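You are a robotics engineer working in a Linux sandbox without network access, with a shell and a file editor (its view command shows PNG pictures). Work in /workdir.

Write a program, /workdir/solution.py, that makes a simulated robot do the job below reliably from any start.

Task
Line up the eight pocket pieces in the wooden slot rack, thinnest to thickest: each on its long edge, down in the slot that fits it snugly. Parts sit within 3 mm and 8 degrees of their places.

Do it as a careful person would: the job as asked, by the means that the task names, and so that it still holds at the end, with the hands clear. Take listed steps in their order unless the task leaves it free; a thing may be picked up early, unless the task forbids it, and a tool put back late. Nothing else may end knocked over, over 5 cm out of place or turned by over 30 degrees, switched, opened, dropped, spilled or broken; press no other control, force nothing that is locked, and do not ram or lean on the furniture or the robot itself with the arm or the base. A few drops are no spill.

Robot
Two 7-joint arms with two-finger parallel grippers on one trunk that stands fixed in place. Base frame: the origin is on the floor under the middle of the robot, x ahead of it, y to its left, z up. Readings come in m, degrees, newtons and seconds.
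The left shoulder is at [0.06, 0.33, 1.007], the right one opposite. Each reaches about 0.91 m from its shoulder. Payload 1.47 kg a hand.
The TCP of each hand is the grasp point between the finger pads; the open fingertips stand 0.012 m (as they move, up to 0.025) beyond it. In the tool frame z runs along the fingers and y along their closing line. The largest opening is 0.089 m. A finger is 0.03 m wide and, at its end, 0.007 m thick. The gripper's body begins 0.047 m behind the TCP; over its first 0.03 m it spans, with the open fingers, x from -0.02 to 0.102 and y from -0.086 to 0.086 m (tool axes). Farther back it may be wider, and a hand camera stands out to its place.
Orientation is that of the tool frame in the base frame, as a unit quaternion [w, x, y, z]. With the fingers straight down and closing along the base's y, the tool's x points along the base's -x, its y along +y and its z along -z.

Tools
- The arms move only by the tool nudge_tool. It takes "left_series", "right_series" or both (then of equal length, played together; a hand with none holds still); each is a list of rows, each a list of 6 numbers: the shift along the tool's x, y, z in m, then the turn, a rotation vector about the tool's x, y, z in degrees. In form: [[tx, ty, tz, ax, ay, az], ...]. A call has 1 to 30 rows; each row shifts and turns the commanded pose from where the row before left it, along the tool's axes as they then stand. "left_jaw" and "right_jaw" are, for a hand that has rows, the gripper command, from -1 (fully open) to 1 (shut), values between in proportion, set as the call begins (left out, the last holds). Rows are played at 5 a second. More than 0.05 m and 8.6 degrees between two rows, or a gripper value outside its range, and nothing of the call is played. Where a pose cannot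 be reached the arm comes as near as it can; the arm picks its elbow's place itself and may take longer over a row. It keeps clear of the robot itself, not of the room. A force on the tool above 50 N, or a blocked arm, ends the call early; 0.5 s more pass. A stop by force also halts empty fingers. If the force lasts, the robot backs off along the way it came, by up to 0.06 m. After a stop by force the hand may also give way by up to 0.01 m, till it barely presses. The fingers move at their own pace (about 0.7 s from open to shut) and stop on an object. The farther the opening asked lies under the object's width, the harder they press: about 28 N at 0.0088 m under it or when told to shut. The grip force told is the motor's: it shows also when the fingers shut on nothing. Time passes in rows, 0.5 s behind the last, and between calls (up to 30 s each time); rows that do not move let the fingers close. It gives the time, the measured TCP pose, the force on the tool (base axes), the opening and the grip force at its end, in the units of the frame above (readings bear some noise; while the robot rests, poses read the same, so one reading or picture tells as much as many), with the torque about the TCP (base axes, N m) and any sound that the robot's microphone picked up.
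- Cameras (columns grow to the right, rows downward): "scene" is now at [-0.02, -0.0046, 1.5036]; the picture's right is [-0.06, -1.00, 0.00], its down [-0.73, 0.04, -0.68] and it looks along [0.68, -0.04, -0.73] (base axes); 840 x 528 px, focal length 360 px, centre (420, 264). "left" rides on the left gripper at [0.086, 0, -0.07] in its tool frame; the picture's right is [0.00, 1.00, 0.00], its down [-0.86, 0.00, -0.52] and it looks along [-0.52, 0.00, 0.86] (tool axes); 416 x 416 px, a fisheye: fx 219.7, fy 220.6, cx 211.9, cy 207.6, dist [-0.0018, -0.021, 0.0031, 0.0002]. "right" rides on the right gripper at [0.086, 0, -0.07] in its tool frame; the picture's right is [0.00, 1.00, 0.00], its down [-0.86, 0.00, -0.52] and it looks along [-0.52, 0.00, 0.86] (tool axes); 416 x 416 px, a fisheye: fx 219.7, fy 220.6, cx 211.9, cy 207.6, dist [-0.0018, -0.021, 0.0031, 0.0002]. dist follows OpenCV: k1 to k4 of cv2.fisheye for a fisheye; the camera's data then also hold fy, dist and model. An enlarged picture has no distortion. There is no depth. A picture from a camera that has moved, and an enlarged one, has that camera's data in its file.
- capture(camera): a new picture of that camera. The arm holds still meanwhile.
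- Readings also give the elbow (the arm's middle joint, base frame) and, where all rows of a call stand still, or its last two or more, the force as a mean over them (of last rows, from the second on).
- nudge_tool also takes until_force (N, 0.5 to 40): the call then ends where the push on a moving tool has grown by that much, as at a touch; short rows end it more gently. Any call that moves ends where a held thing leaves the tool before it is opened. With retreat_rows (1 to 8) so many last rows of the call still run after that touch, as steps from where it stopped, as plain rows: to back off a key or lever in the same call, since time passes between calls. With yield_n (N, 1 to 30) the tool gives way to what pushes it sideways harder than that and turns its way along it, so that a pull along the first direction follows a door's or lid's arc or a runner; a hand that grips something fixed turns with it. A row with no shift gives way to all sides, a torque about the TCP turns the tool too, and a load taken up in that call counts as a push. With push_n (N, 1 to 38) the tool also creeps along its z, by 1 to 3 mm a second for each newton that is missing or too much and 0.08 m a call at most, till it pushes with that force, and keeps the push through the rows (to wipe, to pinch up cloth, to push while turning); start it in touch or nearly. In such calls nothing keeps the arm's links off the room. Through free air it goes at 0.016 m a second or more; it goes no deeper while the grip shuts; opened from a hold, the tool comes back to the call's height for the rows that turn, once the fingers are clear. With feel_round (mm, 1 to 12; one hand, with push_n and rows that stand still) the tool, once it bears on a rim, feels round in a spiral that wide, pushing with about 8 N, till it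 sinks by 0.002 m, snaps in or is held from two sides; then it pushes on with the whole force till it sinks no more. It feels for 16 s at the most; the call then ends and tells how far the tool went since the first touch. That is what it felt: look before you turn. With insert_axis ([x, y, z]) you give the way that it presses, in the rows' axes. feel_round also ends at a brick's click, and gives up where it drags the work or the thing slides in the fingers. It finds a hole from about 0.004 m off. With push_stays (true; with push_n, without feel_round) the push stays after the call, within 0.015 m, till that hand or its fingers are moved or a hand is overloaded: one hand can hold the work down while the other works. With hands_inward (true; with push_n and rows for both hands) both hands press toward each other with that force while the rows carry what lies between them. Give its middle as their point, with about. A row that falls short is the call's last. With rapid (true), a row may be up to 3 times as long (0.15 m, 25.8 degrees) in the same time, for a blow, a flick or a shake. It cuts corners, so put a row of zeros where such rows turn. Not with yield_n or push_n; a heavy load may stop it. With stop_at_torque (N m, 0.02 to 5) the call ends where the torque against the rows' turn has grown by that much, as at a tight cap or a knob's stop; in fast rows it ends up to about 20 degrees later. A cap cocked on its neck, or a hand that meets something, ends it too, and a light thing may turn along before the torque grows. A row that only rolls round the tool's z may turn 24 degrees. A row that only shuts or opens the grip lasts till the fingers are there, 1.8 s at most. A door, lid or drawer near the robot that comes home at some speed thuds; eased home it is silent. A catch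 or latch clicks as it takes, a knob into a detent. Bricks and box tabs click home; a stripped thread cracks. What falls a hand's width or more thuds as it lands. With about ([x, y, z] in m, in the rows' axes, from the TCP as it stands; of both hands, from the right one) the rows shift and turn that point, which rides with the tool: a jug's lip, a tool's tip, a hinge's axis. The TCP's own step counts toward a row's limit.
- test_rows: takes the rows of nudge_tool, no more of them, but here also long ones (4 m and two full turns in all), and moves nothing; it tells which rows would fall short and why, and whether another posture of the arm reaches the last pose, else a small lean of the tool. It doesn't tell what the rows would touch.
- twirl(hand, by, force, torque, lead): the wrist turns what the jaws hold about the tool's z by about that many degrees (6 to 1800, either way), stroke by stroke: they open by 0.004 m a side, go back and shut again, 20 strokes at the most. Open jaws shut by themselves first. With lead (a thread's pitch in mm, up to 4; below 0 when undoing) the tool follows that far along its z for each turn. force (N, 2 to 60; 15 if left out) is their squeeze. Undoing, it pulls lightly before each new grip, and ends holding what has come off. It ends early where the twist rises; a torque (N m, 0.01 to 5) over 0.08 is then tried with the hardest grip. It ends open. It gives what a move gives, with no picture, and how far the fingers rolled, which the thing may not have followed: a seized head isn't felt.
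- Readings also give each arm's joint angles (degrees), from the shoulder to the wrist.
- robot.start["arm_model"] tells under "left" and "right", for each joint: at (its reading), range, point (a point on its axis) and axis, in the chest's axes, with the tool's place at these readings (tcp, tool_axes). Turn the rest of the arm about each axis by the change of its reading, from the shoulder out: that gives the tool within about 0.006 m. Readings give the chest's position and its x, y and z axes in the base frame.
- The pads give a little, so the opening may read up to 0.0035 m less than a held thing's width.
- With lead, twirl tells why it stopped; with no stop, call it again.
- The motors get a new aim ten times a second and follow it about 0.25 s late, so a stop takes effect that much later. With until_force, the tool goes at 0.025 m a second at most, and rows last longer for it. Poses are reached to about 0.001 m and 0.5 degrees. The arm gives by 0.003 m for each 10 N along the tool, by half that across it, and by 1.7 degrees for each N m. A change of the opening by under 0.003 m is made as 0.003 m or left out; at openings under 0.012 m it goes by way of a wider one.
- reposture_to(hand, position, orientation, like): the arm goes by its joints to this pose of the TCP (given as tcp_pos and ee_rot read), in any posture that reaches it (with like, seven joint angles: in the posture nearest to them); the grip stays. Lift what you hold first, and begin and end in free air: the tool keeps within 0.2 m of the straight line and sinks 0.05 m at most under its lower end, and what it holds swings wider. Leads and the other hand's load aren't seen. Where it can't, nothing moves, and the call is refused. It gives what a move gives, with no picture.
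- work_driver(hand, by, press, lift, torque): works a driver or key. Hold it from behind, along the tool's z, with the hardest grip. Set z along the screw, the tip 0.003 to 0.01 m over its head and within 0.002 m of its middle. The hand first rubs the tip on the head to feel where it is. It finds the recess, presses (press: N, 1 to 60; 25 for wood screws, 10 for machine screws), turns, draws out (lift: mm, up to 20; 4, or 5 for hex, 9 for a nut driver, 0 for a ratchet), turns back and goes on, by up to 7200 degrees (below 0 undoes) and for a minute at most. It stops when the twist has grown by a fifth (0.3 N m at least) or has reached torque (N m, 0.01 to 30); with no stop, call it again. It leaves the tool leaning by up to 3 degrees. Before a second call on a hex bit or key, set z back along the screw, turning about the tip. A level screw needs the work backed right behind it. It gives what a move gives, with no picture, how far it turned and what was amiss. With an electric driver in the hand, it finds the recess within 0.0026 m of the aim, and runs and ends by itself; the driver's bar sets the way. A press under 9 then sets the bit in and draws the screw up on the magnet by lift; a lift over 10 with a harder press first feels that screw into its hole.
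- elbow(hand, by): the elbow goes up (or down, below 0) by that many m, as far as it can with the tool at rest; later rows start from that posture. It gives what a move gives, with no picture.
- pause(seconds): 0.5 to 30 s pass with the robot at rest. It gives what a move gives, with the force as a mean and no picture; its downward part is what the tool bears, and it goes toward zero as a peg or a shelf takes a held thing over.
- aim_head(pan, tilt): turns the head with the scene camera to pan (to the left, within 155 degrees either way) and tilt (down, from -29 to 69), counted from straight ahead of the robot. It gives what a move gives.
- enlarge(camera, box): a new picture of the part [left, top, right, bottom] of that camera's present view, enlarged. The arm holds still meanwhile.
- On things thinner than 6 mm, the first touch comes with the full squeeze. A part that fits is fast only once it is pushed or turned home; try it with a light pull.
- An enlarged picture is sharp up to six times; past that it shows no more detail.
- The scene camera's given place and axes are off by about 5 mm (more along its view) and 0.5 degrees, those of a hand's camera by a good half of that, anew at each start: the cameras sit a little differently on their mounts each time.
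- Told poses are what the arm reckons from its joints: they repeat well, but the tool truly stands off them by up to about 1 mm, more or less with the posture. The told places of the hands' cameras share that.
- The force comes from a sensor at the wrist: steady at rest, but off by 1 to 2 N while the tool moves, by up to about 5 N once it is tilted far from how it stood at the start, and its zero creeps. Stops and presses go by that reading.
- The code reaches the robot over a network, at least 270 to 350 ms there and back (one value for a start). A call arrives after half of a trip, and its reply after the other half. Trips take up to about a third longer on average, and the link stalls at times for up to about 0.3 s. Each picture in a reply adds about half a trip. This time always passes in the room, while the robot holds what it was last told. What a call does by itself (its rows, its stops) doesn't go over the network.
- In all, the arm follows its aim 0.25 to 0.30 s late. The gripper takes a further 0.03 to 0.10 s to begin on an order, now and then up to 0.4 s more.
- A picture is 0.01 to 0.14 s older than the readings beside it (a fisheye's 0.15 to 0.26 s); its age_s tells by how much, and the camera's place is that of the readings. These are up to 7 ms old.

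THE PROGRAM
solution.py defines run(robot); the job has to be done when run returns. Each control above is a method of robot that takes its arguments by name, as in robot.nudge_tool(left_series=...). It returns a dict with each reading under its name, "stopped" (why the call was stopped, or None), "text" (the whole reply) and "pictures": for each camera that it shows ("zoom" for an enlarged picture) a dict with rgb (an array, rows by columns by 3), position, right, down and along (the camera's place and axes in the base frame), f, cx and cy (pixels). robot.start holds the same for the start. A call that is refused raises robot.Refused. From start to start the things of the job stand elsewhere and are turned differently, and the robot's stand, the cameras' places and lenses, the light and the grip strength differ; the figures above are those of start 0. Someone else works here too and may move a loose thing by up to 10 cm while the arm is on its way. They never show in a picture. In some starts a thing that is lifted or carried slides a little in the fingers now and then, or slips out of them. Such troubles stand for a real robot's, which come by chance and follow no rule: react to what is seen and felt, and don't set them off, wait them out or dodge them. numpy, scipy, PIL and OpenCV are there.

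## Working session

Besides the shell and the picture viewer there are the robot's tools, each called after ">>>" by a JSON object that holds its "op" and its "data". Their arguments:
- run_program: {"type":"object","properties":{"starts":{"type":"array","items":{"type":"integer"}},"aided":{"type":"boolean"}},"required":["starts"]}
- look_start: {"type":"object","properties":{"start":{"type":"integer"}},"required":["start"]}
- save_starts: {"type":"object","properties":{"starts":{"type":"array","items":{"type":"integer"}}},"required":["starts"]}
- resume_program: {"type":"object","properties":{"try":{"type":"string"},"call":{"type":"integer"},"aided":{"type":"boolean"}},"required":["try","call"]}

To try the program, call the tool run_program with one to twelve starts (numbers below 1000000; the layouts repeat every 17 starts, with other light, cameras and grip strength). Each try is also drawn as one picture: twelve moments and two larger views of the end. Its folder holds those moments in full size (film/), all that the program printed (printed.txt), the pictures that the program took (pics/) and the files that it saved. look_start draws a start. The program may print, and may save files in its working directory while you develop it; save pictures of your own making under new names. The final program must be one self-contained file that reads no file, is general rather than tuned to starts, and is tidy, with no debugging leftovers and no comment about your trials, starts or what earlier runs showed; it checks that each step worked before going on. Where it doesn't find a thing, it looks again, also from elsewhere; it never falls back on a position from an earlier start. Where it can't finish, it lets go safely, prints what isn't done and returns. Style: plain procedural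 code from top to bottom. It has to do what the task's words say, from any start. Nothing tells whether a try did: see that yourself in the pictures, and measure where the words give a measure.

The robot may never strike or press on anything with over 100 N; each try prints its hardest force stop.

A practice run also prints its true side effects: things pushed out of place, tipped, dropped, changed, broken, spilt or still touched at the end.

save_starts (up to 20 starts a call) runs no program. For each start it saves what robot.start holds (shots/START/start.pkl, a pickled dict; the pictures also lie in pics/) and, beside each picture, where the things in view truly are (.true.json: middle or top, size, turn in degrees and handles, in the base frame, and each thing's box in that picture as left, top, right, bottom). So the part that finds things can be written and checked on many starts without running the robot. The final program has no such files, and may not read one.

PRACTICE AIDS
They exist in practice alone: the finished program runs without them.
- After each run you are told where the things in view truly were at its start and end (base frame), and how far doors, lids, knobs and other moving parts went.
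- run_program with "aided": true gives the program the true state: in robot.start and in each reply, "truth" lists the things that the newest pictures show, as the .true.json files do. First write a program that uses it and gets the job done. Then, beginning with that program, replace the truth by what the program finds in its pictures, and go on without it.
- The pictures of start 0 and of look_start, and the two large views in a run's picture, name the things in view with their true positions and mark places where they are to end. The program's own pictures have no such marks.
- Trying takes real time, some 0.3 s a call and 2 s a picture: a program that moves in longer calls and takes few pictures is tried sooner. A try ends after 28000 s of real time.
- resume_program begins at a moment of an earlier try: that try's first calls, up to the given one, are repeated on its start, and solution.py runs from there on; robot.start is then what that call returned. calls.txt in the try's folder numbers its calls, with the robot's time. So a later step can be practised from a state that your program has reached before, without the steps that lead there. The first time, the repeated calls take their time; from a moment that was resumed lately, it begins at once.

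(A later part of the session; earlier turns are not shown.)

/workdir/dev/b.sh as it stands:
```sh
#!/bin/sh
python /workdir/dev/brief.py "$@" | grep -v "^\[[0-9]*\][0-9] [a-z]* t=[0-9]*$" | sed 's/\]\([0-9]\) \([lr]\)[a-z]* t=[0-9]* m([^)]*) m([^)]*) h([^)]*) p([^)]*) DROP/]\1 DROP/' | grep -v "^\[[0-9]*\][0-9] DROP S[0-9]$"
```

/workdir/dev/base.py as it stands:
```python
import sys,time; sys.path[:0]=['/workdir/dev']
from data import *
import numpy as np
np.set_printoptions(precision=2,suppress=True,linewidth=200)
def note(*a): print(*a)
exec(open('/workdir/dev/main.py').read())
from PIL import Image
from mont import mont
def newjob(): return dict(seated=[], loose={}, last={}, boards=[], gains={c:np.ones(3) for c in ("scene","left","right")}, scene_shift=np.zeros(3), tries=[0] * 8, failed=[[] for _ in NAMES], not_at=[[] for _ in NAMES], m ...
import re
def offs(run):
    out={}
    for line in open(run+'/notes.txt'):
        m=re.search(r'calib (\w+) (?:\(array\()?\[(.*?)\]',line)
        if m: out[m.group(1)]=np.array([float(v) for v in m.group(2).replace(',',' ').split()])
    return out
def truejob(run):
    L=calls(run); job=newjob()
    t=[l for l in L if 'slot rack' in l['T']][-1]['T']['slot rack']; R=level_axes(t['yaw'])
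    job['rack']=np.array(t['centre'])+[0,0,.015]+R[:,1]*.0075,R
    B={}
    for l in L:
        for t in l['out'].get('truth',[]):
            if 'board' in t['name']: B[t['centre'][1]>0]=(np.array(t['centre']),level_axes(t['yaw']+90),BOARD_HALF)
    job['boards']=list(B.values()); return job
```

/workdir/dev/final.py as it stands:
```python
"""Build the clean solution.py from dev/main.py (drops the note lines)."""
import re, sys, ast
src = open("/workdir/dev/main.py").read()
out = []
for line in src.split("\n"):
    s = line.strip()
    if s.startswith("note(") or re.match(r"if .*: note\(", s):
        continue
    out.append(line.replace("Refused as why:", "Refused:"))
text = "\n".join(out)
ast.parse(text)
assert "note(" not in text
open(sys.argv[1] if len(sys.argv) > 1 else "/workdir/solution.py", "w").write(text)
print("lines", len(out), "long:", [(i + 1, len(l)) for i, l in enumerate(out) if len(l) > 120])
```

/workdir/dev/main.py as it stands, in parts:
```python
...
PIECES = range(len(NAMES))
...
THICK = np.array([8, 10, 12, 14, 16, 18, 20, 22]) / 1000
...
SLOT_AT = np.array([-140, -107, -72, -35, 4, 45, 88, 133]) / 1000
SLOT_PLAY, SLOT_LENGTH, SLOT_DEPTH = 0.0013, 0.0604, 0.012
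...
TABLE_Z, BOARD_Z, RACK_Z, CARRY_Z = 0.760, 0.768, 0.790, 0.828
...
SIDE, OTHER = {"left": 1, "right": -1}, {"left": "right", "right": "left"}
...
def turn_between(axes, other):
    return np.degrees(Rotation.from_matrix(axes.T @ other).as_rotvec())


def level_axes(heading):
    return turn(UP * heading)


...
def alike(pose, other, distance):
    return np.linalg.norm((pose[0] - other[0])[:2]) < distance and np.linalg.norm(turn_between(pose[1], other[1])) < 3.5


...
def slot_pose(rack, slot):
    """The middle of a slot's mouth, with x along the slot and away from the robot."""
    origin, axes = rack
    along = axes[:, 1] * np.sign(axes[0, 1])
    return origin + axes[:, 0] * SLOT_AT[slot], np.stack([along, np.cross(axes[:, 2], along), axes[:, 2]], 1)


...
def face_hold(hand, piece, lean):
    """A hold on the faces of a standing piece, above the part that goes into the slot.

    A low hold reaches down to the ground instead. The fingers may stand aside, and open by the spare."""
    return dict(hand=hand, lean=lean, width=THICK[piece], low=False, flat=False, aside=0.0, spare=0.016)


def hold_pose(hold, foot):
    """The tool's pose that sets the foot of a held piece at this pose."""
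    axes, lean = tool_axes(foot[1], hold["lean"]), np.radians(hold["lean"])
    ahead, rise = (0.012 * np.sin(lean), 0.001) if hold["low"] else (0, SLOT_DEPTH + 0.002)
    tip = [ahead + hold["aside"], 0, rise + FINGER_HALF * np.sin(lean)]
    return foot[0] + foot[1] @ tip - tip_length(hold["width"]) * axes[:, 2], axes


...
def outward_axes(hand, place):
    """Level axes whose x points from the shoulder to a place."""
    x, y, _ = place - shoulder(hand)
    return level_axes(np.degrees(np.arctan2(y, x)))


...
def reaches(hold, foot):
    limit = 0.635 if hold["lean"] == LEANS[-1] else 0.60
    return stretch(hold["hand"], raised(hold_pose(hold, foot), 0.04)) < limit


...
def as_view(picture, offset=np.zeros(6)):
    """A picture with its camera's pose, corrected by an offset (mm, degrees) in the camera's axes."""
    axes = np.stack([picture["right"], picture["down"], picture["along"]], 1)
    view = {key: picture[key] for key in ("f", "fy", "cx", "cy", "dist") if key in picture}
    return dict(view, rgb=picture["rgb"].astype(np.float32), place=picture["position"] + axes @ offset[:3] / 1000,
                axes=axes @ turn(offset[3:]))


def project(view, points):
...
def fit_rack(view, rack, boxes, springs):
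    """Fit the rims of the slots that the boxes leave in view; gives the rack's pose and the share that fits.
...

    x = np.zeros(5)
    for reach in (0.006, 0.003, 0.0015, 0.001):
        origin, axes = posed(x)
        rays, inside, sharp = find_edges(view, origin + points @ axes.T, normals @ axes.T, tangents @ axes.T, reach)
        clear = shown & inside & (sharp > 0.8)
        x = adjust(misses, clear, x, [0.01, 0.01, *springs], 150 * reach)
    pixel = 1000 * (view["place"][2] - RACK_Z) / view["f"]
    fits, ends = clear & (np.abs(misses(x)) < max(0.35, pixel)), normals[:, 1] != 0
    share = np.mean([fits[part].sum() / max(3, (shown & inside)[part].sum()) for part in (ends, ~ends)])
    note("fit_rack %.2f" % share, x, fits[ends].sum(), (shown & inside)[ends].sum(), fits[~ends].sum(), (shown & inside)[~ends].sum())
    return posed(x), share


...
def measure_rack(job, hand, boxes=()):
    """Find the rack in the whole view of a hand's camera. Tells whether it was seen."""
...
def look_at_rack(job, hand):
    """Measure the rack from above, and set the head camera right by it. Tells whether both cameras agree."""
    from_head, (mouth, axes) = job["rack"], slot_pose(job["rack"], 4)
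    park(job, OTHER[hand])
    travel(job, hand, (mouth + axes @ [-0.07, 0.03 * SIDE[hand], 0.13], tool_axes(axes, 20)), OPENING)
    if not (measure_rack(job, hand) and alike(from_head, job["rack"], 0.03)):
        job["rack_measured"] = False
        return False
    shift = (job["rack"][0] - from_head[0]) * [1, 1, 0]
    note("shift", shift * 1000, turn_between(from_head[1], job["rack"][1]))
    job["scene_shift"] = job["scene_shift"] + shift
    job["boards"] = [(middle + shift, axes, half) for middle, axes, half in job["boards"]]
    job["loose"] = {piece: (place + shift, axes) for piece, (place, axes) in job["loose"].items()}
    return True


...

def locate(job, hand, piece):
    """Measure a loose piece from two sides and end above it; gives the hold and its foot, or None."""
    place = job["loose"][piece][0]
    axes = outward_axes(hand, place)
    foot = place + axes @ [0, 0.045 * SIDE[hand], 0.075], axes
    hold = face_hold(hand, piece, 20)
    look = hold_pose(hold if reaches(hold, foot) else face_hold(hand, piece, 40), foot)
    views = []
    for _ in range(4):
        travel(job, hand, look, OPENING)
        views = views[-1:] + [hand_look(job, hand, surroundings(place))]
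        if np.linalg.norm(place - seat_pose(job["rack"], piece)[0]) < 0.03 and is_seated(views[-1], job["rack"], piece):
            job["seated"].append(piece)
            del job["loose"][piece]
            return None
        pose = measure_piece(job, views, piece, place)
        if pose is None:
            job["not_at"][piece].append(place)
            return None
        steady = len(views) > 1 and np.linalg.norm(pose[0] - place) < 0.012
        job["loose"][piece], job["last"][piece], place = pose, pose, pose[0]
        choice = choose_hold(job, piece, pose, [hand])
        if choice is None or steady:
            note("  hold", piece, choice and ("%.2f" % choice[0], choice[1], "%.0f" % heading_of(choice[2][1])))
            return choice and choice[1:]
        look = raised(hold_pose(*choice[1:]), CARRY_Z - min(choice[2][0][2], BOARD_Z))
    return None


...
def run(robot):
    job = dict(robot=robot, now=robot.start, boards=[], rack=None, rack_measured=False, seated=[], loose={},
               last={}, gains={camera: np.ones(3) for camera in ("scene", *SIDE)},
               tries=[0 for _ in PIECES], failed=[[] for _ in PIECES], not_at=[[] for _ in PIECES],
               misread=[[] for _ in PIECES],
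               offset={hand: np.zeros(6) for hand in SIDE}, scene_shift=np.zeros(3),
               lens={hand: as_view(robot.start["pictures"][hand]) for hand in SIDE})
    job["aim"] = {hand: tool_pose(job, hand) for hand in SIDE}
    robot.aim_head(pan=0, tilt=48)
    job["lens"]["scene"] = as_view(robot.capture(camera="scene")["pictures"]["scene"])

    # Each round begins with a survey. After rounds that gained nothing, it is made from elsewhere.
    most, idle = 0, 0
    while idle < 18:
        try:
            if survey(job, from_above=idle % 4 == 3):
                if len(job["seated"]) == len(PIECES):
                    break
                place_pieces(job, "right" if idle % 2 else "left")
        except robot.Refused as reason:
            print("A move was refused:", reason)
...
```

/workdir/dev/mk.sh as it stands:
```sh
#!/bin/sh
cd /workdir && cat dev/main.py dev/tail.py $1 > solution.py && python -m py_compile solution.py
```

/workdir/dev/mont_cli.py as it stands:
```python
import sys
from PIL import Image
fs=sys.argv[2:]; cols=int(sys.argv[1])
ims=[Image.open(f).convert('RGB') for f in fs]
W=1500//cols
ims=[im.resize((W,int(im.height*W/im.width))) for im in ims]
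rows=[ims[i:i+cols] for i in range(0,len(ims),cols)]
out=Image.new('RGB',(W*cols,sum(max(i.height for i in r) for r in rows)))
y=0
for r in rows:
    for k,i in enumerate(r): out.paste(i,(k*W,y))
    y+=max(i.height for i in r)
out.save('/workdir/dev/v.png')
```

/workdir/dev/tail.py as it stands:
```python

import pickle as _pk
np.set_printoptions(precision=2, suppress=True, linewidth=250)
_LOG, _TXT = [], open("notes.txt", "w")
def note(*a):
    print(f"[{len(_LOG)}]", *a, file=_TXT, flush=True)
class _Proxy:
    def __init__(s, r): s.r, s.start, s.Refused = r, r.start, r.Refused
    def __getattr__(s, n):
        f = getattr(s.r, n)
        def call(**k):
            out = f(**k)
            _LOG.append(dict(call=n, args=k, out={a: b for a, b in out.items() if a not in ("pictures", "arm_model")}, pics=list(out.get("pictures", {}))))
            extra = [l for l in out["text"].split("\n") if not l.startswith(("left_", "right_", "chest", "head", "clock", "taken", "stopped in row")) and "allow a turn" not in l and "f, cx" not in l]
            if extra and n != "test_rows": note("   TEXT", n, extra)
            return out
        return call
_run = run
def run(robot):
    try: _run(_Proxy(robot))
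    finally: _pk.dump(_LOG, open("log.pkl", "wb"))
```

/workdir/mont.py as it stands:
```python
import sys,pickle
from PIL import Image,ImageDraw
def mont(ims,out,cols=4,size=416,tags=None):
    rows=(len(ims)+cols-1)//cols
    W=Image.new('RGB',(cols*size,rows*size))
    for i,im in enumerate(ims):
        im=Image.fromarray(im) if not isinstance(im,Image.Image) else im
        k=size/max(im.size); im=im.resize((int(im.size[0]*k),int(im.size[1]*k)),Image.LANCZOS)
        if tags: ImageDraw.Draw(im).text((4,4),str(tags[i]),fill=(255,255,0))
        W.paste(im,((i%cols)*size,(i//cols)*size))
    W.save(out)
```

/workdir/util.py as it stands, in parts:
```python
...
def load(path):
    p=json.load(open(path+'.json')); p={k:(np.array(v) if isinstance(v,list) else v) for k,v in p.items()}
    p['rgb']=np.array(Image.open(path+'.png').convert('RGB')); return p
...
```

```bash
cd /workdir; ls runs/023_start130; dev/b.sh $(ls runs | grep ^023) | cut -c1-330
```

```text
calls.txt
film
film.png
log.pkl
notes.txt
pics
printed.txt
solution.py
== 023_start130
S1 NA left [-2.63 -2.7 1.5 ] shift [ 1.4 1.76 -0. ]
[35]3 left t=79 m(1.00,0.29 575,234,783 u14) m(0.98,0.23 575,234,783 u14) h(-0.06 l10 w14 14) p(T -0.9 14.1) rack0.51 rack0.64 d[ 1.08 -0.61 -0.54]
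[69]7 left t=139 m(0.95,0.57 664,240,782 u-0) m(0.95,0.44 665,240,782 u-0) h(-0.24 l0 w22 -0) p(T -0.1 21.8) NA left [ 3.23 5.44 -0.04]LEFT S3
[144]7 left t=282 m(0.91,0.46 582,117,774 u1) m(0.57,0.73 582,117,774 u2) h(2.62 l0 w58 -88 aside) p(T -3.9 58.1) spot 0.1 [600. 250. 768.] 0.0 S7
[164]7 left t=323 m(0.86,0.90 598,249,782 u90) m(0.98,0.98 599,249,782 u90) h(0.20 l0 w22 90) p(T -0.6 21.8) d[ 0.67 0.19 -0.02] S8
== 023_start131
S1 shift [-2.5 15.34 -0. ]
[129]6 right t=256 m(1.00,0.55 548,-244,785 u3) m(0.98,0.57 548,-243,785 u3) h(-0.23 l0 w20 3) p(T 0.1 19.9) d[0.45 0.2 0.34] S8
== 023_start132
S1 shift [-7.74 -5.22 -0. ]
[79]0 right t=165 NA left [3. 0.7 4.2] m(0.84,0.73 656,-420,781 u15) m(1.00,0.88 656,-419,781 u15) h(0.06 l40 w8 15) p(T -0.0 8.0) d[-0.07 0.4 -0.32]
[130]6 right t=260 m(1.00,0.59 646,-330,785 u10) m(1.00,0.97 646,-330,785 u10) h(-0.18 l10 w20 10) p(T 0.9 19.9) d[ 0.77 0.96 12.24] d[ 0.37 0.38 12.14] F[-1.97 -1.26 0.74] S8
== 023_start133
S1 shift [11.56 -9.14 -0. ]
[115]5 right t=233 m(0.85,0.63 666,-287,782 u173) m(0.92,0.91 666,-287,782 u173) h(-0.15 l10 w18 -7) p(T -0.1 18.0) rack0.56 rack0.53 rack0.56 rack0.56 spot 0.2 [ 650. -190. 768.] 0.0 S6
[163]6 right t=337 m(1.00,0.61 573,-199,785 u5) m(0.98,0.57 573,-200,785 u5) h(-0.18 l0 w20 5) p(T -0.4 20.0) d[0.59 0.44 3.78] S8
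== 023_start134
S1 shift [-3.26 3.75 -0. ]
[21]7 left t=51 m(0.94,0.61 760,313,782 u7) m(1.00,0.86 760,313,782 u6) h(0.12 l40 w22 6) p(T -0.1 22.0) NA left [ 14.55 150.96 -0.15]LEFT S1
[152]0 right t=307 m(0.81,0.76 637,-328,781 u9) m(0.91,0.78 637,-327,781 u9) h(1.72 l0 w8 9) p(T 0.4 8.0) spot 0.2 [ 630. -120. 760.] 0.0 S7
[169]0 left t=342 m(0.86,0.63 632,-121,773 u0) m(0.84,0.69 632,-121,773 u0) h(0.32 l20 w8 0) p(T 0.4 8.0) d[0.89 0.3 0.84] S8
== 023_start135
S1 shift [ 6.66 -2.18 0. ]
[132]0 right t=263 m(0.89,0.75 661,-386,781 u9) m(0.94,0.79 661,-387,781 u8) h(-0.34 l0 w8 8) p(T -0.6 8.0) NA right [ 11.25 -59.9 0.13]LEFT S7
[147]0 right t=287 m(0.99,0.72 640,-317,772 f163) m(0.89,0.76 640,-316,772 f163) h(0.05 l0 w58 73) p(T -4.1 57.9) pass 0.0579 0.008 [1.4 spot 0.1 [630. 80. 760.] 0.0 S7
[173]0 right t=358 m(0.74,0.53 630,79,773 u0) m(0.78,0.45 631,79,773 u0) h(0.18 l10 w8 0) p(T -1.1 8.0) d[0.92 0.28 3.45] S8
== 023_start136
S1 shift [3.13 1.07 0. ]
[134]6 right t=261 m(0.98,0.49 648,-220,785 u2) m(0.97,0.63 648,-219,785 u1) h(-0.11 l10 w20 1) p(T -1.1 19.9) d[ 0.75 0.17 -0.48] S8
== 023_start137
S1 shift [1.18 2.79 0. ]
[129]0 right t=249 m(0.88,0.77 496,-355,781 u10) m(0.95,0.81 497,-355,781 u9) h(-0.31 l0 w8 9) p(T 0.2 8.0) d[0.68 0.29 2.1 ] S8
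== 023_start138
S1 shift [ 6.83 7.55 -0. ]
[19]1 left t=50 m(1.00,0.87 595,378,783 u167) m(1.00,0.95 595,378,783 u167) h(-0.31 l0 w10 -13) p(T 0.3 10.0) d[-0.12 -0.32 12.01] d[-0.09 -0.22 12.11] F[-0.28 -0.17 0.91]
[36]3 left t=86 m(0.67,0.11 494,304,783 u12) S1
[43]3 left t=97 m(0.69,0.11 499,305,783 u6) S1
[112]3 left t=249 m(0.68,0.12 494,304,783 u12) m(0.97,0.04 494,298,783 u4) h(-0.28 l0 w14 4) p(T 0.2 14.0) d[-0.04 -0.34 0.79]
[145]7 left t=310 m(0.92,0.47 584,288,782 u169) m(0.96,0.52 584,289,782 u168) h(-0.23 l0 w22 -12) p(T -0.5 21.9) d[ 0.61 0.24 -0.72] S8
== 023_start139
S1 shift [25.76 12.35 -0. ]
[102]2 right t=200 m(0.98,0.74 596,-143,782 u173) m(1.00,0.82 596,-143,782 u173) h(0.19 l30 w12 -7) p(T -0.3 11.9) d[-0.54 0.86 11.69] d[-0.06 1.19 11.69] F[ 2.41 0.02 -0.41]
[134]6 right t=263 m(0.99,0.66 506,-144,785 u4) m(0.98,0.71 506,-143,785 u4) h(-0.12 l0 w20 4) p(T -0.1 20.1) d[ 0.85 -0.12 -0.38] S8
== 023_start140
S1 NA right [-0.86 1.47 4.3 ] shift [-8.62 3.85 -0. ]
[132]6 right t=260 m(1.00,0.58 565,-206,785 u3) m(0.96,0.65 565,-206,785 u3) h(-0.19 l0 w20 3) p(T 0.3 20.0) d[1. 0.34 0.36] S8
== 023_start141
S1 shift [12.83 -3.03 0. ]
[19]7 left t=51 m(0.90,0.55 762,337,782 u-4) m(0.96,0.81 762,337,782 u176) h(-0.02 l30 w22 -4) p(T -0.2 0.0) S1
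[80]7 left t=178 m(0.98,0.51 737,393,782 u161) m(1.00,0.86 738,393,782 u161) h(1.70 l30 w22 -19) p(T 2.8 22.0) NA left [ 24.38 151.48 0.23]LEFT S3
[164]0 right t=353 m(0.87,0.76 640,-288,781 u8) m(0.93,0.72 640,-288,781 u9) h(1.75 l0 w8 9) p(T 0.1 8.0) spot 1.3 [ 630. -190. 768.] -29.9 S7
[183]0 left t=390 m(0.88,0.76 630,-190,781 u150) m(0.98,0.87 630,-189,781 u150) h(0.64 l30 w8 -30) p(T -0.9 8.0) d[-0.17 0.42 -0.53] S8
```

```bash
cd /workdir && sed -n '/^\[115\]/,/^\[150\]/p' runs/023_start133/notes.txt | cut -c1-220 | grep -v sight; echo; sed -n '/^\[3[5-9]\]/p;/^\[[4-5][0-9]\]/p' runs/023_start130/notes.txt | cut -c1-200
```

```text
[115]   seated? 2 0.95 0.85 0.3 [1.85 1.1  0.  ] [-0.08 -0.14 -1.13]
[115] PIECE 5 right t=233
[117]   measure 5 1 0.85 0.63 -2.0 [ 666.39 -287.16  782.5 ] up 173
[119]   measure 5 2 0.92 0.91 -0.0 [ 666.13 -287.12  782.5 ] up 173
[119]   hold 5 ('-0.15', {'hand': 'right', 'lean': 10, 'width': np.float64(0.018), 'low': False, 'flat': np.False_, 'aside': 0, 'spare': 0.016}, '-7')
[122]   pick 5 True -0.1 0.018 [0.0, -0.1, 0.6]
[125] fit_rack 0.56 [ 0.23  1.94 -0.24 -0.22  0.  ] 6 9 19 42
[127] find_rack 0.91 [632.15  90.82] 266
[127] fit_rack 0.90 [-0.23 -0.8  -2.51  0.54  0.25] 19 21 58 65
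[129] fit_rack 0.53 [-0.33  0.25 -0.27  0.05 -0.  ] 6 9 17 44
[131] find_rack 0.93 [631.92  90.02] 266
[131] fit_rack 0.97 [-0.19 -0.   -2.08  0.47  0.21] 17 18 52 52
[133] fit_rack 0.56 [ 0.61  0.34 -0.29  0.06 -0.  ] 6 9 20 44
[135] find_rack 0.92 [633.72  90.02] 266
[135] fit_rack 0.95 [-1.31 -0.32 -2.58  0.59  0.25] 27 30 52 52
[137] fit_rack 0.56 [-0.66  0.63 -0.27  0.03 -0.  ] 6 9 20 44
[139] find_rack 0.92 [632.41  89.7 ] 266
[139] fit_rack 0.94 [-0.12  0.51 -2.08  0.61  0.21] 16 18 52 52
[139]   spot 0.2801560015017892 [ 650. -190.  768.] 0.0
[141]   set down [ 646.2 -189.9  808.2] [0.2, 0.2, 0.8]
[148] boards [(0.91, array([0.6 , 0.42]), -4), (0.88, array([ 0.62, -0.24]), 2)]
[148] find_rack 0.92 [630.  92.] 268
[148]   seated? 7 0.96 0.91 0.2 [-1.68  0.01  0.  ] [-2.99 -0.08 -1.49]
[148]   seated? 4 0.93 0.66 0.0 [-0.86 -0.26 -0.  ] [ 0.1   0.06 -0.88]
[148]   seated? 3 0.92 0.19 0.2 [ 0.26  0.59 -0.  ] [ 6.39 -0.65  1.63]
[148]   seated? 1 0.86 0.64 0.3 [ 1.16 -2.1  -0.  ] [-3.37 -0.74 -0.82]
[148]   seated? 0 0.90 0.59 0.1 [ 0.24 -1.67  0.  ] [-1.66 -0.12 -0.25]
[148]   seated? 2 0.97 0.74 0.1 [ 0.27 -1.69  0.  ] [-2.55 -0.18 -0.13]
[148] SURVEY False seated [7, 4, 3, 1, 0, 2] {5: ([650, -190, 782], 'up'), 6: ([575, -197, 785], 'up')}
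[148] PIECE 5 right t=299
[150]   measure 5 1 0.90 0.57 -1.2 [ 651.05 -188.48  782.5 ] up 0

[35]   seated? 1 1.00 0.98 0.8 [-0.19 -0.84  0.  ] [ 0.05  0.   -0.05]
[35] PIECE 3 left t=79
[37]   measure 3 1 1.00 0.29 -0.7 [575.24 234.21 783.  ] up 14
[39]   measure 3 2 0.98 0.23 -1.0 [574.61 233.99 783.  ] up 14
[39]   hold 3 ('-0.06', {'hand': 'left', 'lean': 10, 'width': np.float64(0.014), 'low': False, 'flat': np.False_, 'aside': 0, 'spare': 0.016}, '14')
[42]   pick 3 True -0.9 0.0141 [-0.9, -0.5, 0.2]
[45] fit_rack 0.51 [ 0.51  0.   -0.61  0.01  0.  ] 9 15 28 68
[47] find_rack 0.73 [582.44 -61.99] 94
[47] fit_rack 1.00 [ 0.69 -0.51 -2.04  0.   -0.01] 42 42 182 182
[49] fit_rack 0.64 [-0.57  0.35 -0.73 -0.12 -0.01] 12 15 33 70
[50]   mouth [0.31 0.31 0.7 ] [ 0.1   0.34 -0.02]
[51]   down [ 1.08 -0.61 -0.54] [-0.9, -0.6, 0.3]
[54]   seated? 3 1.00 0.21 3.2 [ 1.11 -0.58  0.  ] [-0.13  0.42  0.31]
[54] PIECE 4 left t=112
[56]   measure 4 1 0.97 0.51 0.5 [568.78 323.57 784.5 ] up 8
[58]   measure 4 2 0.95 0.44 -0.3 [568.87 324.24 784.5 ] up 8
[58]   hold 4 ('-0.29', {'hand': 'left', 'lean': 0, 'width': np.float64(0.016), 'low': False, 'flat': np.False_, 'aside': 0, 'spare': 0.016}, '8')
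```

```bash
cd /workdir && ls runs/023_start133/pics | sed -n '150,175p' | tr '\n' ' '; sed -n 122,128p runs/023_start133/calls.txt; cat dev/t25.py | head -40
```

```text
122 247.8 s nudge_tool
123 249.5 s nudge_tool
124 253.0 s nudge_tool
125 253.4 s enlarge
126 255.0 s nudge_tool
127 255.4 s capture
128 260.3 s nudge_tool
import sys; want=sys.argv[1:]; sys.argv=['x','main.py']
exec(open('/workdir/dev/t22.py').read().split("if __name__")[0])
ims=[]
for w in want:
    run,n,i=w.split(':'); i=int(i)
    e=[e for e in cases('/workdir/runs/'+run) if e['n']==int(n)][0]; one(e)
    views=[dict(v,place=v['place']+e['shift']) for v in (as_view(load(f)) for f in e['Z'])]
    best=sorted(SG[i],key=lambda s:-s[0]); c=e['T'][NAMES[i]]
    print(w,(c*1000).round(),[(round(float(s),2),(p[0]*1000).round().astype(int).tolist()) for s,_,p in best[:4]])
    bad=[p for s,_,p in best if np.linalg.norm((p[0]-c)[:2])>0.03][0]
    row=[]
    for pt,pose in ((c,None),(bad[0],bad)):
        v=best_view(views,pt); im=np.ascontiguousarray(v['rgb'].astype(np.uint8)); px=project(v,pt).astype(int)
        if pose: cv2.polylines(im,[cv2.convexHull(project(v,pose[0]+shape_of(i)@pose[1].T).astype(np.int32))],True,(0,255,0),1)
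        im=np.pad(im,((90,90),(90,90),(0,0))); row.append(cv2.resize(im[px[1]:px[1]+180,px[0]:px[0]+180],(300,300)))
    ims.append(np.vstack(row))
Image.fromarray(np.hstack(ims)).save('v.png')
```

```bash
cd /workdir && ls runs/023_start133/pics | grep png | tr '\n' ' ' | cut -c1-1500; ls dev/*.py | tr '\n' ' '; sed -n 1,40p dev/t13.py
```

```text
000_left.png 000_right.png 000_scene.png 002_scene.png 006_zoom.png 007_zoom.png 008_zoom.png 011_zoom.png 013_zoom.png 019_zoom.png 021_zoom.png 024_zoom.png 026_left.png 029_zoom.png 031_zoom.png 039_zoom.png 046_zoom.png 048_zoom.png 051_zoom.png 059_zoom.png 065_zoom.png 068_zoom.png 070_zoom.png 078_zoom.png 084_zoom.png 086_zoom.png 089_zoom.png 096_zoom.png 104_zoom.png 109_zoom.png 111_zoom.png 118_zoom.png 124_zoom.png 127_zoom.png 129_zoom.png 136_zoom.png 142_zoom.png 144_zoom.png 146_zoom.png 153_zoom.png 155_right.png 158_zoom.png 160_right.png 162_zoom.png 164_right.png 167_zoom.png 169_right.png 177_zoom.png 178_zoom.png 179_zoom.png 182_zoom.png 184_zoom.png 190_zoom.png 196_zoom.png 198_zoom.png 200_zoom.png 207_zoom.png 212_zoom.png 216_zoom.png 217_zoom.png 218_zoom.png 
dev/aided.py dev/base.py dev/brief.py dev/clean.py dev/data.py dev/exp1.py dev/exp2.py dev/exp3.py dev/final.py dev/inject.py dev/inject2.py dev/inject3.py dev/lint.py dev/main.py dev/main_v3.py dev/main_v4.py dev/main_v5.py dev/main_v6.py dev/mont_cli.py dev/moves.py dev/see.py dev/t1.py dev/t10.py dev/t11.py dev/t12.py dev/t13.py dev/t13o.py dev/t14.py dev/t15.py dev/t2.py dev/t20.py dev/t21.py dev/t22.py dev/t23.py dev/t24.py dev/t25.py dev/t3.py dev/t4.py dev/t5.py dev/t6.py dev/t7.py dev/t8.py dev/t9.py dev/tail.py dev/trace.py dev/track.py exec(open('/workdir/dev/base.py').read())
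def offs(run):
    out={}
    for line in open(run+'/notes.txt'):
        m=re.search(r'calib (\w+) \[(.*?)\]',line)
        if m: out[m.group(1)]=np.array([float(v) for v in m.group(2).split()])
    return out
def cases(runs):
    for run in runs:
        L=calls(run); job=truejob(run); O=offs(run); prev=None
        for line in open(run+'/notes.txt'):
            m=re.match(r'\[(\d+)\] +measure (\d) (\d) .*?\[(.*)\]',line)
            if not m: continue
            n,i,k=int(m[1]),int(m[2]),int(m[3]); l=L[n-1]; T=L[min(n,len(L)-1)]['T']
            pair=[prev,l] if k==2 else [l]; prev=l
            t=T[NAMES[i]]; c=np.array(t['centre']); got=np.array([float(v) for v in m[4].split()])/1000
            if k==2 and np.linalg.norm(c-got)<0.03 and np.linalg.norm(c-pair[0]['T'][NAMES[i]]['centre'])<0.002:
                r=T['slot rack']; R=level_axes(r['yaw']); j=dict(job,rack=(np.array(r['centre'])+[0,0,.015]+R[:,1]*.0075,R))
                yield dict(run=run[-12:],n=n,i=i,t=t,job=j,files=[p['file'] for p in pair],off=O[l['args']['camera']])
def one(e):
    global note
    note=lambda *a:None
    i,t=e['i'],e['t']; c=np.array(t['centre']); vs=[as_view(load(f),e['off']) for f in e['files']]; vs=balanced(e['job'],'left',vs)
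    SC.clear(); pose=measure_piece(e['job'],vs,i,c+[.002,-.002,0]); e['fit']=max(FT,key=lambda f:f[0])[1]; FT.clear()
    fl=abs(t['tilt']-90)<45
    right=max([s for s,p in SC if lies_flat(p)==fl and abs(p[0][2]-c[2])<0.0035],default=-9); wrong=max([s for s,p in SC if not(lies_flat(p)==fl and abs(p[0][2]-c[2])<0.0035)],default=-9)
    return e['run'],e['n'],i,t['tilt'],round(right-wrong,2),None if pose is None else ((pose[0]-c)*1000).round(1),pose is not None and lies_flat(pose)!=fl,round(e['fit']['share'],2),round(e['fit']['contrast'],2)
SC=[];FT=[]
_try=try_pose
def try_pose(*a):
    r=_try(*a); SC.append((r[0],r[1]['pose'])); FT.append(r); return r
if __name__=='__main__':
    from multiprocessing import Pool
    E=list(cases(sorted(r for r in glob.glob('/workdir/runs/0*') if r.split('/')[-1][:3] in sys.argv[1:] and r.split('/')[-1]!='015_start2')))
    cv2.setNumThreads(1)
    R=Pool(2).map(one,E)
    for r in R:
        if r[4]<0.03 or r[5] is None or np.abs(r[5]).max()>2.2: print(*r)
    print(len(R))
    for i in range(8):
```

```bash
cd /workdir && cat dev/base.py; cat > dev/t30.py <<'EOF'
# overlay of the close rack fit: t30.py RUN:file:x:y:heading
exec(open('/workdir/dev/base.py').read())
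import sys
ims=[]
for w in sys.argv[1:]:
    run,f,x,y,h,hand=w.split(':'); run='/workdir/runs/'+run
    off=[np.array([float(v) for v in m.group(1).split()]) for m in re.finditer(r'calib '+hand+r' \[(.*?)\]',open(run+'/notes.txt').read())][-1]
    v=as_view(load(run+'/pics/'+f+'.png'),off)
    rack=(np.array([float(x)/1000,float(y)/1000,RACK_Z]),level_axes(float(h)))
    rack,share=fit_rack(v,rack,[],[1,1,20])
    im=np.ascontiguousarray(v['rgb'].astype(np.uint8)); s=2; im=cv2.resize(im,None,fx=s,fy=s)
    for m,half in zip(SLOT_AT,(THICK+SLOT_PLAY)/2):
        for side in (-1,1):
            for p in project(v,rack[0]+np.array([[m+side*half,y,0] for y in np.linspace(-.027,.027,13)])@rack[1].T):
                cv2.circle(im,(int(p[0]*s),int(p[1]*s)),1,(0,255,0),-1)
    ims.append(im)
Image.fromarray(np.hstack(ims)).save('/workdir/dev/v.png')
EOF
ls runs/023_start130/pics | grep png | sed -n 14,24p | tr '\n' ' '
```

```text
import sys,time; sys.path[:0]=['/workdir/dev']
from data import *
import numpy as np
np.set_printoptions(precision=2,suppress=True,linewidth=200)
def note(*a): print(*a)
exec(open('/workdir/dev/main.py').read())
from PIL import Image
from mont import mont
def newjob(): return dict(seated=[], loose={}, last={}, boards=[], gains={c:np.ones(3) for c in ("scene","left","right")}, scene_shift=np.zeros(3), tries=[0] * 8, failed=[[] for _ in NAMES], not_at=[[] for _ in NAMES], misread=[[] for _ in NAMES])
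import re
def offs(run):
    out={}
    for line in open(run+'/notes.txt'):
        m=re.search(r'calib (\w+) (?:\(array\()?\[(.*?)\]',line)
        if m: out[m.group(1)]=np.array([float(v) for v in m.group(2).replace(',',' ').split()])
    return out
def truejob(run):
    L=calls(run); job=newjob()
    t=[l for l in L if 'slot rack' in l['T']][-1]['T']['slot rack']; R=level_axes(t['yaw'])
    job['rack']=np.array(t['centre'])+[0,0,.015]+R[:,1]*.0075,R
    B={}
    for l in L:
        for t in l['out'].get('truth',[]):
            if 'board' in t['name']: B[t['centre'][1]>0]=(np.array(t['centre']),level_axes(t['yaw']+90),BOARD_HALF)
    job['boards']=list(B.values()); return job
030_zoom.png 038_zoom.png 044_zoom.png 047_zoom.png 049_zoom.png 057_zoom.png 060_left.png 062_zoom.png 069_zoom.png 071_zoom.png 074_zoom.png 
```

```bash
cd /workdir/dev && python t30.py 023_start133:153_zoom:631.5:91.5:267:right 023_start130:057_zoom:583:-62.5:94:left
```

```text
Traceback (most recent call last):
  File "/workdir/dev/t30.py", line 8, in <module>
    v=as_view(load(run+'/pics/'+f+'.png'),off)
              ~~~~^^^^^^^^^^^^^^^^^^^^^^^
  File "/workdir/util.py", line 4, in load
    p=json.load(open(path+'.json')); p={k:(np.array(v) if isinstance(v,list) else v) for k,v in p.items()}
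                ~~~~^^^^^^^^^^^^^^
FileNotFoundError: [Errno 2] No such file or directory: '/workdir/runs/023_start133/pics/153_zoom.png.json'
```

View /workdir/dev/v.png

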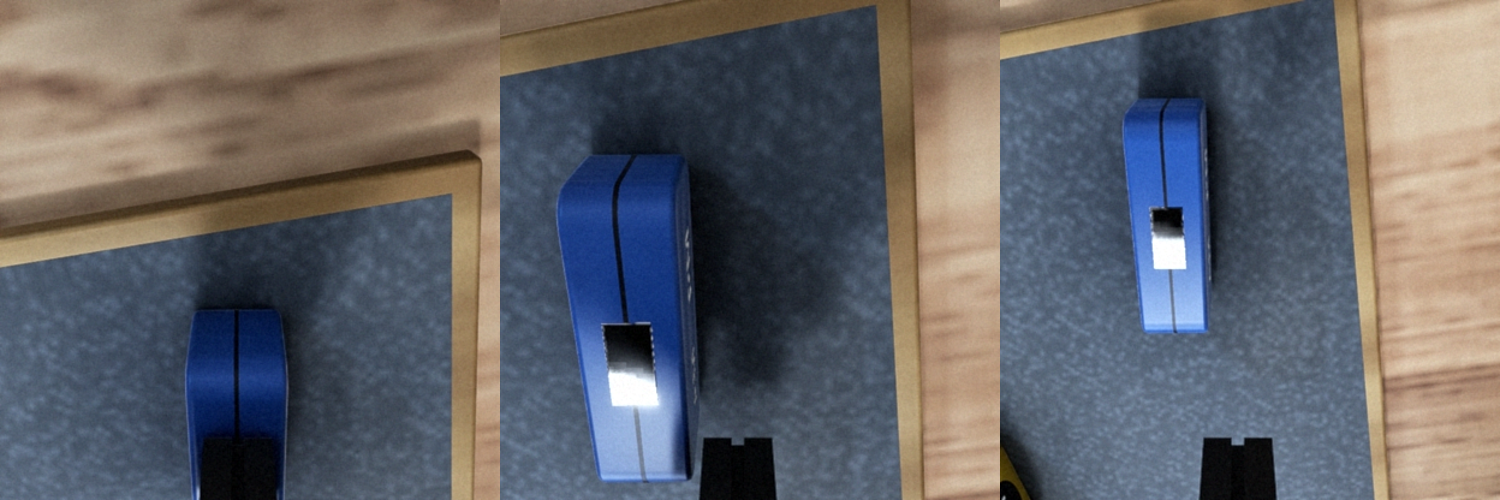

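```bash
cd /workdir/dev && sed -i "s#+f+'.png'),off)#+f),off)#" t30.py && python t30.py 023_start133:153_zoom:631.5:91.5:267:right 023_start130:057_zoom:583:-62.5:94:left
```

```text
fit_rack 0.46 [ 1.13 -1.16 -0.47 -0.34  0.  ] 9 18 33 78
fit_rack 0.52 [-0.09  0.5  -0.6  -0.    0.  ] 11 18 34 78
```

View /workdir/dev/v.png

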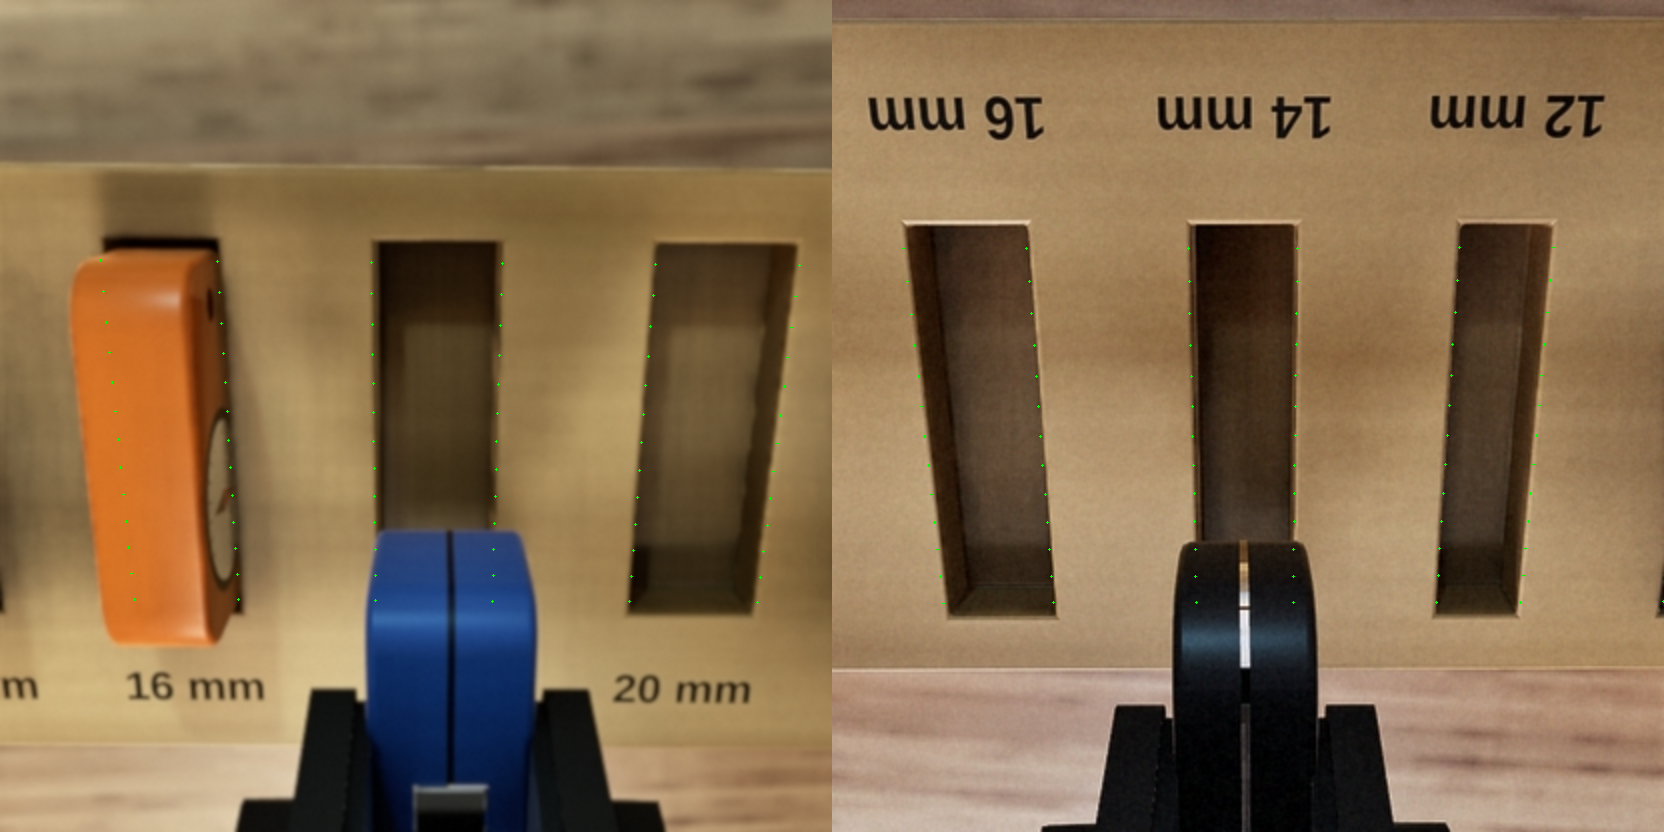

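```bash
cd /workdir/dev && cat t14.py; grep -n "measure 3" ../runs/023_start138/notes.txt; ls ../runs/023_start138/pics | grep png | sed -n 14,28p | tr '\n' ' '
```

```text
exec(open('/workdir/dev/t13.py').read().split("if __name__=='__main__'")[0])
from PIL import Image
ims=[]
for run,n in [(a.split(':')[0],int(a.split(':')[1])) for a in sys.argv[1:]]:
    e=[e for e in cases(['/workdir/runs/'+run]) if e['n']==n][0]; print(one(e),e['t']['centre'],e['t']['yaw'])
    for s,p in SC: print('  %.2f'%s,p[0]*1000,lies_flat(p),'%.0f'%heading_of(p[1]))
    for f in e['files']:
        v=as_view(load(f),e['off']); im=cv2.resize(v['rgb'].astype(np.uint8),None,fx=1,fy=1)
        for (s,p),col in zip(SC,[(0,255,0),(255,0,0),(0,255,255),(255,0,255),(255,255,0),(255,255,255),(0,0,0)]):
            px=project(v,p[0]+shape_of(e['i'])@p[1].T); cv2.polylines(im,[(cv2.convexHull(px.astype(np.float32))*8-4).astype(np.int32)],True,col,1,cv2.LINE_AA,3)
        ims.append(im)
Image.fromarray(np.hstack(ims)).save('v.png')
32:[38]   measure 3 1 0.67 0.11 -0.6 [494.49 303.61 783.  ] up 12
45:[45]   measure 3 1 0.69 0.11 -0.1 [499.28 305.13 783.  ] up 6
96:[116]   measure 3 1 0.68 0.12 -0.8 [494.23 303.62 783.  ] up 12
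97:[118]   measure 3 2 0.97 0.04 -0.1 [494.4  298.39 783.  ] up 4
029_zoom.png 037_zoom.png 047_zoom.png 049_zoom.png 053_zoom.png 054_zoom.png 055_zoom.png 058_zoom.png 062_zoom.png 063_zoom.png 064_zoom.png 067_zoom.png 069_zoom.png 076_zoom.png 082_zoom.png 
```

```bash
cd /workdir/dev && python mont_cli.py 2 ../runs/023_start138/pics/049_zoom.png ../runs/023_start138/pics/058_zoom.png
```

```text
(no output)
```

View /workdir/dev/v.png

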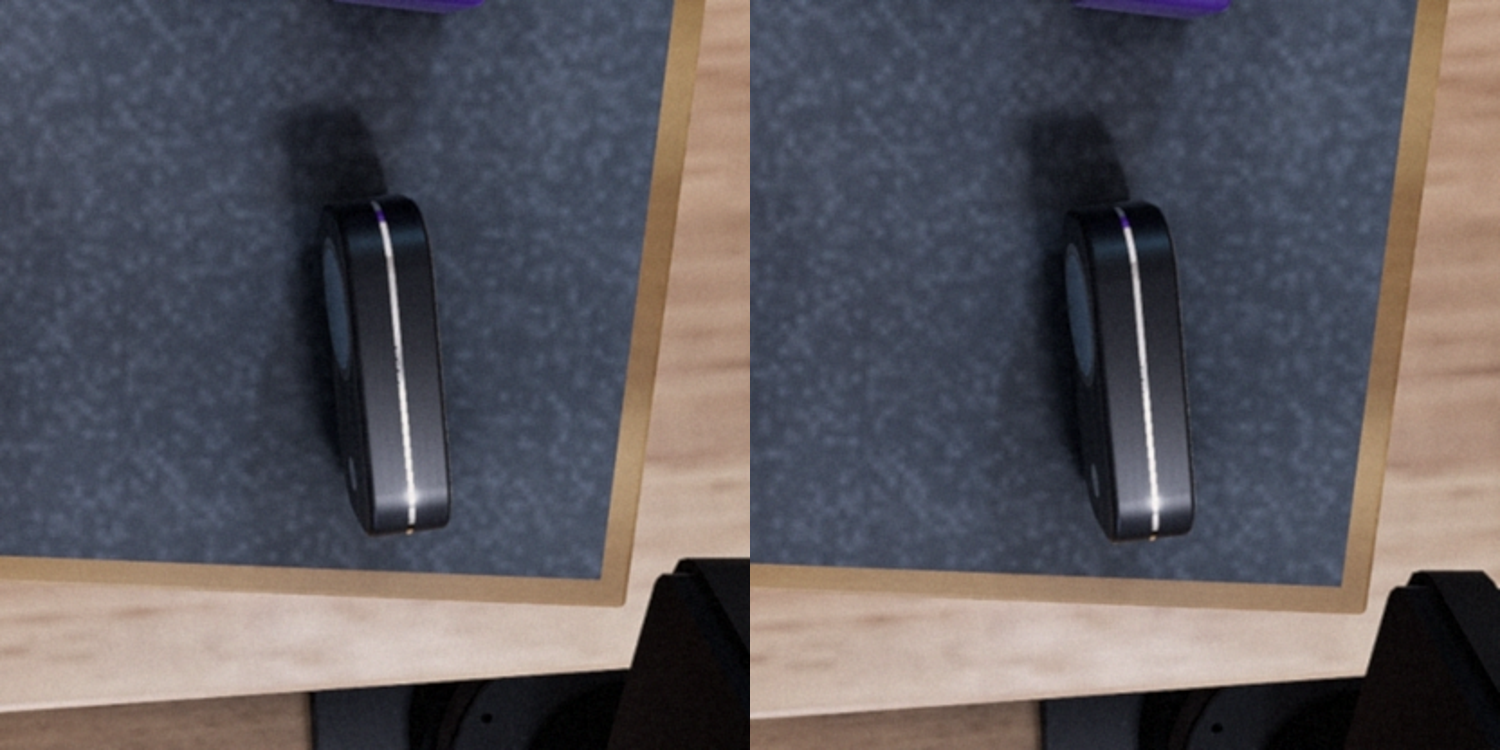

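```bash
cd /workdir && python - <<'EOF'
p = "dev/main.py"
s = open(p).read()
def rep(a, b):
    global s
    assert s.count(a) == 1, (s.count(a), a)
    s = s.replace(a, b)
rep("max(0.35, pixel)", "max(0.6, pixel)")
rep('''    """Measure the rack from above, and set the head camera right by it. Tells whether both cameras agree."""
''', '''    """Measure the rack from above, and set the head camera right by it. Tells whether that is done."""
''')
rep('''    if not (measure_rack(job, hand) and alike(from_head, job["rack"], 0.03)):
        job["rack_measured"] = False
        return False
    shift = (job["rack"][0] - from_head[0]) * [1, 1, 0]
    note("shift", shift * 1000, turn_between(from_head[1], job["rack"][1]))
    job["scene_shift"] = job["scene_shift"] + shift
''', '''    if not measure_rack(job, hand):
        return False

    # A large shift may mean that the rack has just been moved, so it has to show twice.
    shift = (job["rack"][0] - from_head[0]) * [1, 1, 0]
    note("shift", shift * 1000, turn_between(from_head[1], job["rack"][1]))
    if not alike(from_head, job["rack"], 0.03) and np.linalg.norm(shift - job["doubted_shift"]) > 0.006:
        job["rack_measured"], job["doubted_shift"] = False, shift
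        return False
    job["scene_shift"], job["doubted_shift"] = job["scene_shift"] + shift, np.zeros(3)
''')
rep('''def locate(job, hand, piece):
    """Measure a loose piece from two sides and end above it; gives the hold and its foot, or None."""
    place = job["loose"][piece][0]
    axes = outward_axes(hand, place)
    foot = place + axes @ [0, 0.045 * SIDE[hand], 0.075], axes
    hold = face_hold(hand, piece, 20)
    look = hold_pose(hold if reaches(hold, foot) else face_hold(hand, piece, 40), foot)
    views = []
    for _ in range(4):
''', '''def side_look(hand, piece, place, side):
    """The tool's pose for a look at a piece from one side."""
    axes = outward_axes(hand, place)
    hold, foot = face_hold(hand, piece, 20), (place + axes @ [0, 0.045 * side, 0.075], axes)
    return hold_pose(hold if reaches(hold, foot) else face_hold(hand, piece, 40), foot)


def locate(job, hand, piece):
    """Measure a loose piece from one side, or else the other, then from above. Gives the hold and its foot, or None."""
    place, sides, views = job["loose"][piece][0], [-SIDE[hand]], []
    look = side_look(hand, piece, place, SIDE[hand])
    for _ in range(5):
''')
rep('''        if pose is None:
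            job["not_at"][piece].append(place)
            return None
        steady''', '''        if pose is None and sides:
            look, views = side_look(hand, piece, place, sides.pop()), []
            continue
        if pose is None:
            job["not_at"][piece].append(place)
            return None
        steady''')
rep('''    job = dict(robot=robot, now=robot.start, boards=[], rack=None, rack_measured=False, seated=[], loose={},
               last={}, gains={camera: np.ones(3) for camera in ("scene", *SIDE)},
               tries=[0 for _ in PIECES], failed=[[] for _ in PIECES], not_at=[[] for _ in PIECES],
               misread=[[] for _ in PIECES],
               offset={hand: np.zeros(6) for hand in SIDE}, scene_shift=np.zeros(3),
               lens={hand: as_view(robot.start["pictures"][hand]) for hand in SIDE})
''', '''    job = dict(
        robot=robot, now=robot.start,
        # The cameras and their corrections.
        lens={hand: as_view(robot.start["pictures"][hand]) for hand in SIDE},
        offset={hand: np.zeros(6) for hand in SIDE}, scene_shift=np.zeros(3), doubted_shift=np.zeros(3),
        gains={camera: np.ones(3) for camera in ("scene", *SIDE)},
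        # Where things are, and where a hand last met each piece.
        boards=[], rack=None, rack_measured=False, seated=[], loose={}, last={},
        # For each piece: the attempts, the holds that failed, where it was not, and wrong guesses at how it lies.
        tries=[0 for _ in PIECES], failed=[[] for _ in PIECES], not_at=[[] for _ in PIECES],
        misread=[[] for _ in PIECES])
''')
open(p, "w").write(s)
EOF
cat > dev/inject4.py <<'EOF'

_insert, _done4 = insert, set()
def insert(job, piece, hold):
    rng = np.random.default_rng(int(job["robot"].start["pictures"]["scene"]["rgb"].sum()) % 100000 + piece)
    rack = job["rack"]
    if piece not in _done4:
        _done4.add(piece)
        d = rng.choice([-1, 1]) * rng.uniform(0.0025, 0.0055)
        note("OFFSET", piece, "%.1f" % (d * 1000))
        job["rack"] = rack[0] + d * slot_pose(rack, piece)[1][:, 0], rack[1]
    done = _insert(job, piece, hold)
    job["rack"] = rack
    return done
EOF
python dev/final.py dev/clean.py && dev/mk.sh dev/inject4.py && echo built
```

```text
lines 1203 long: []
built
```

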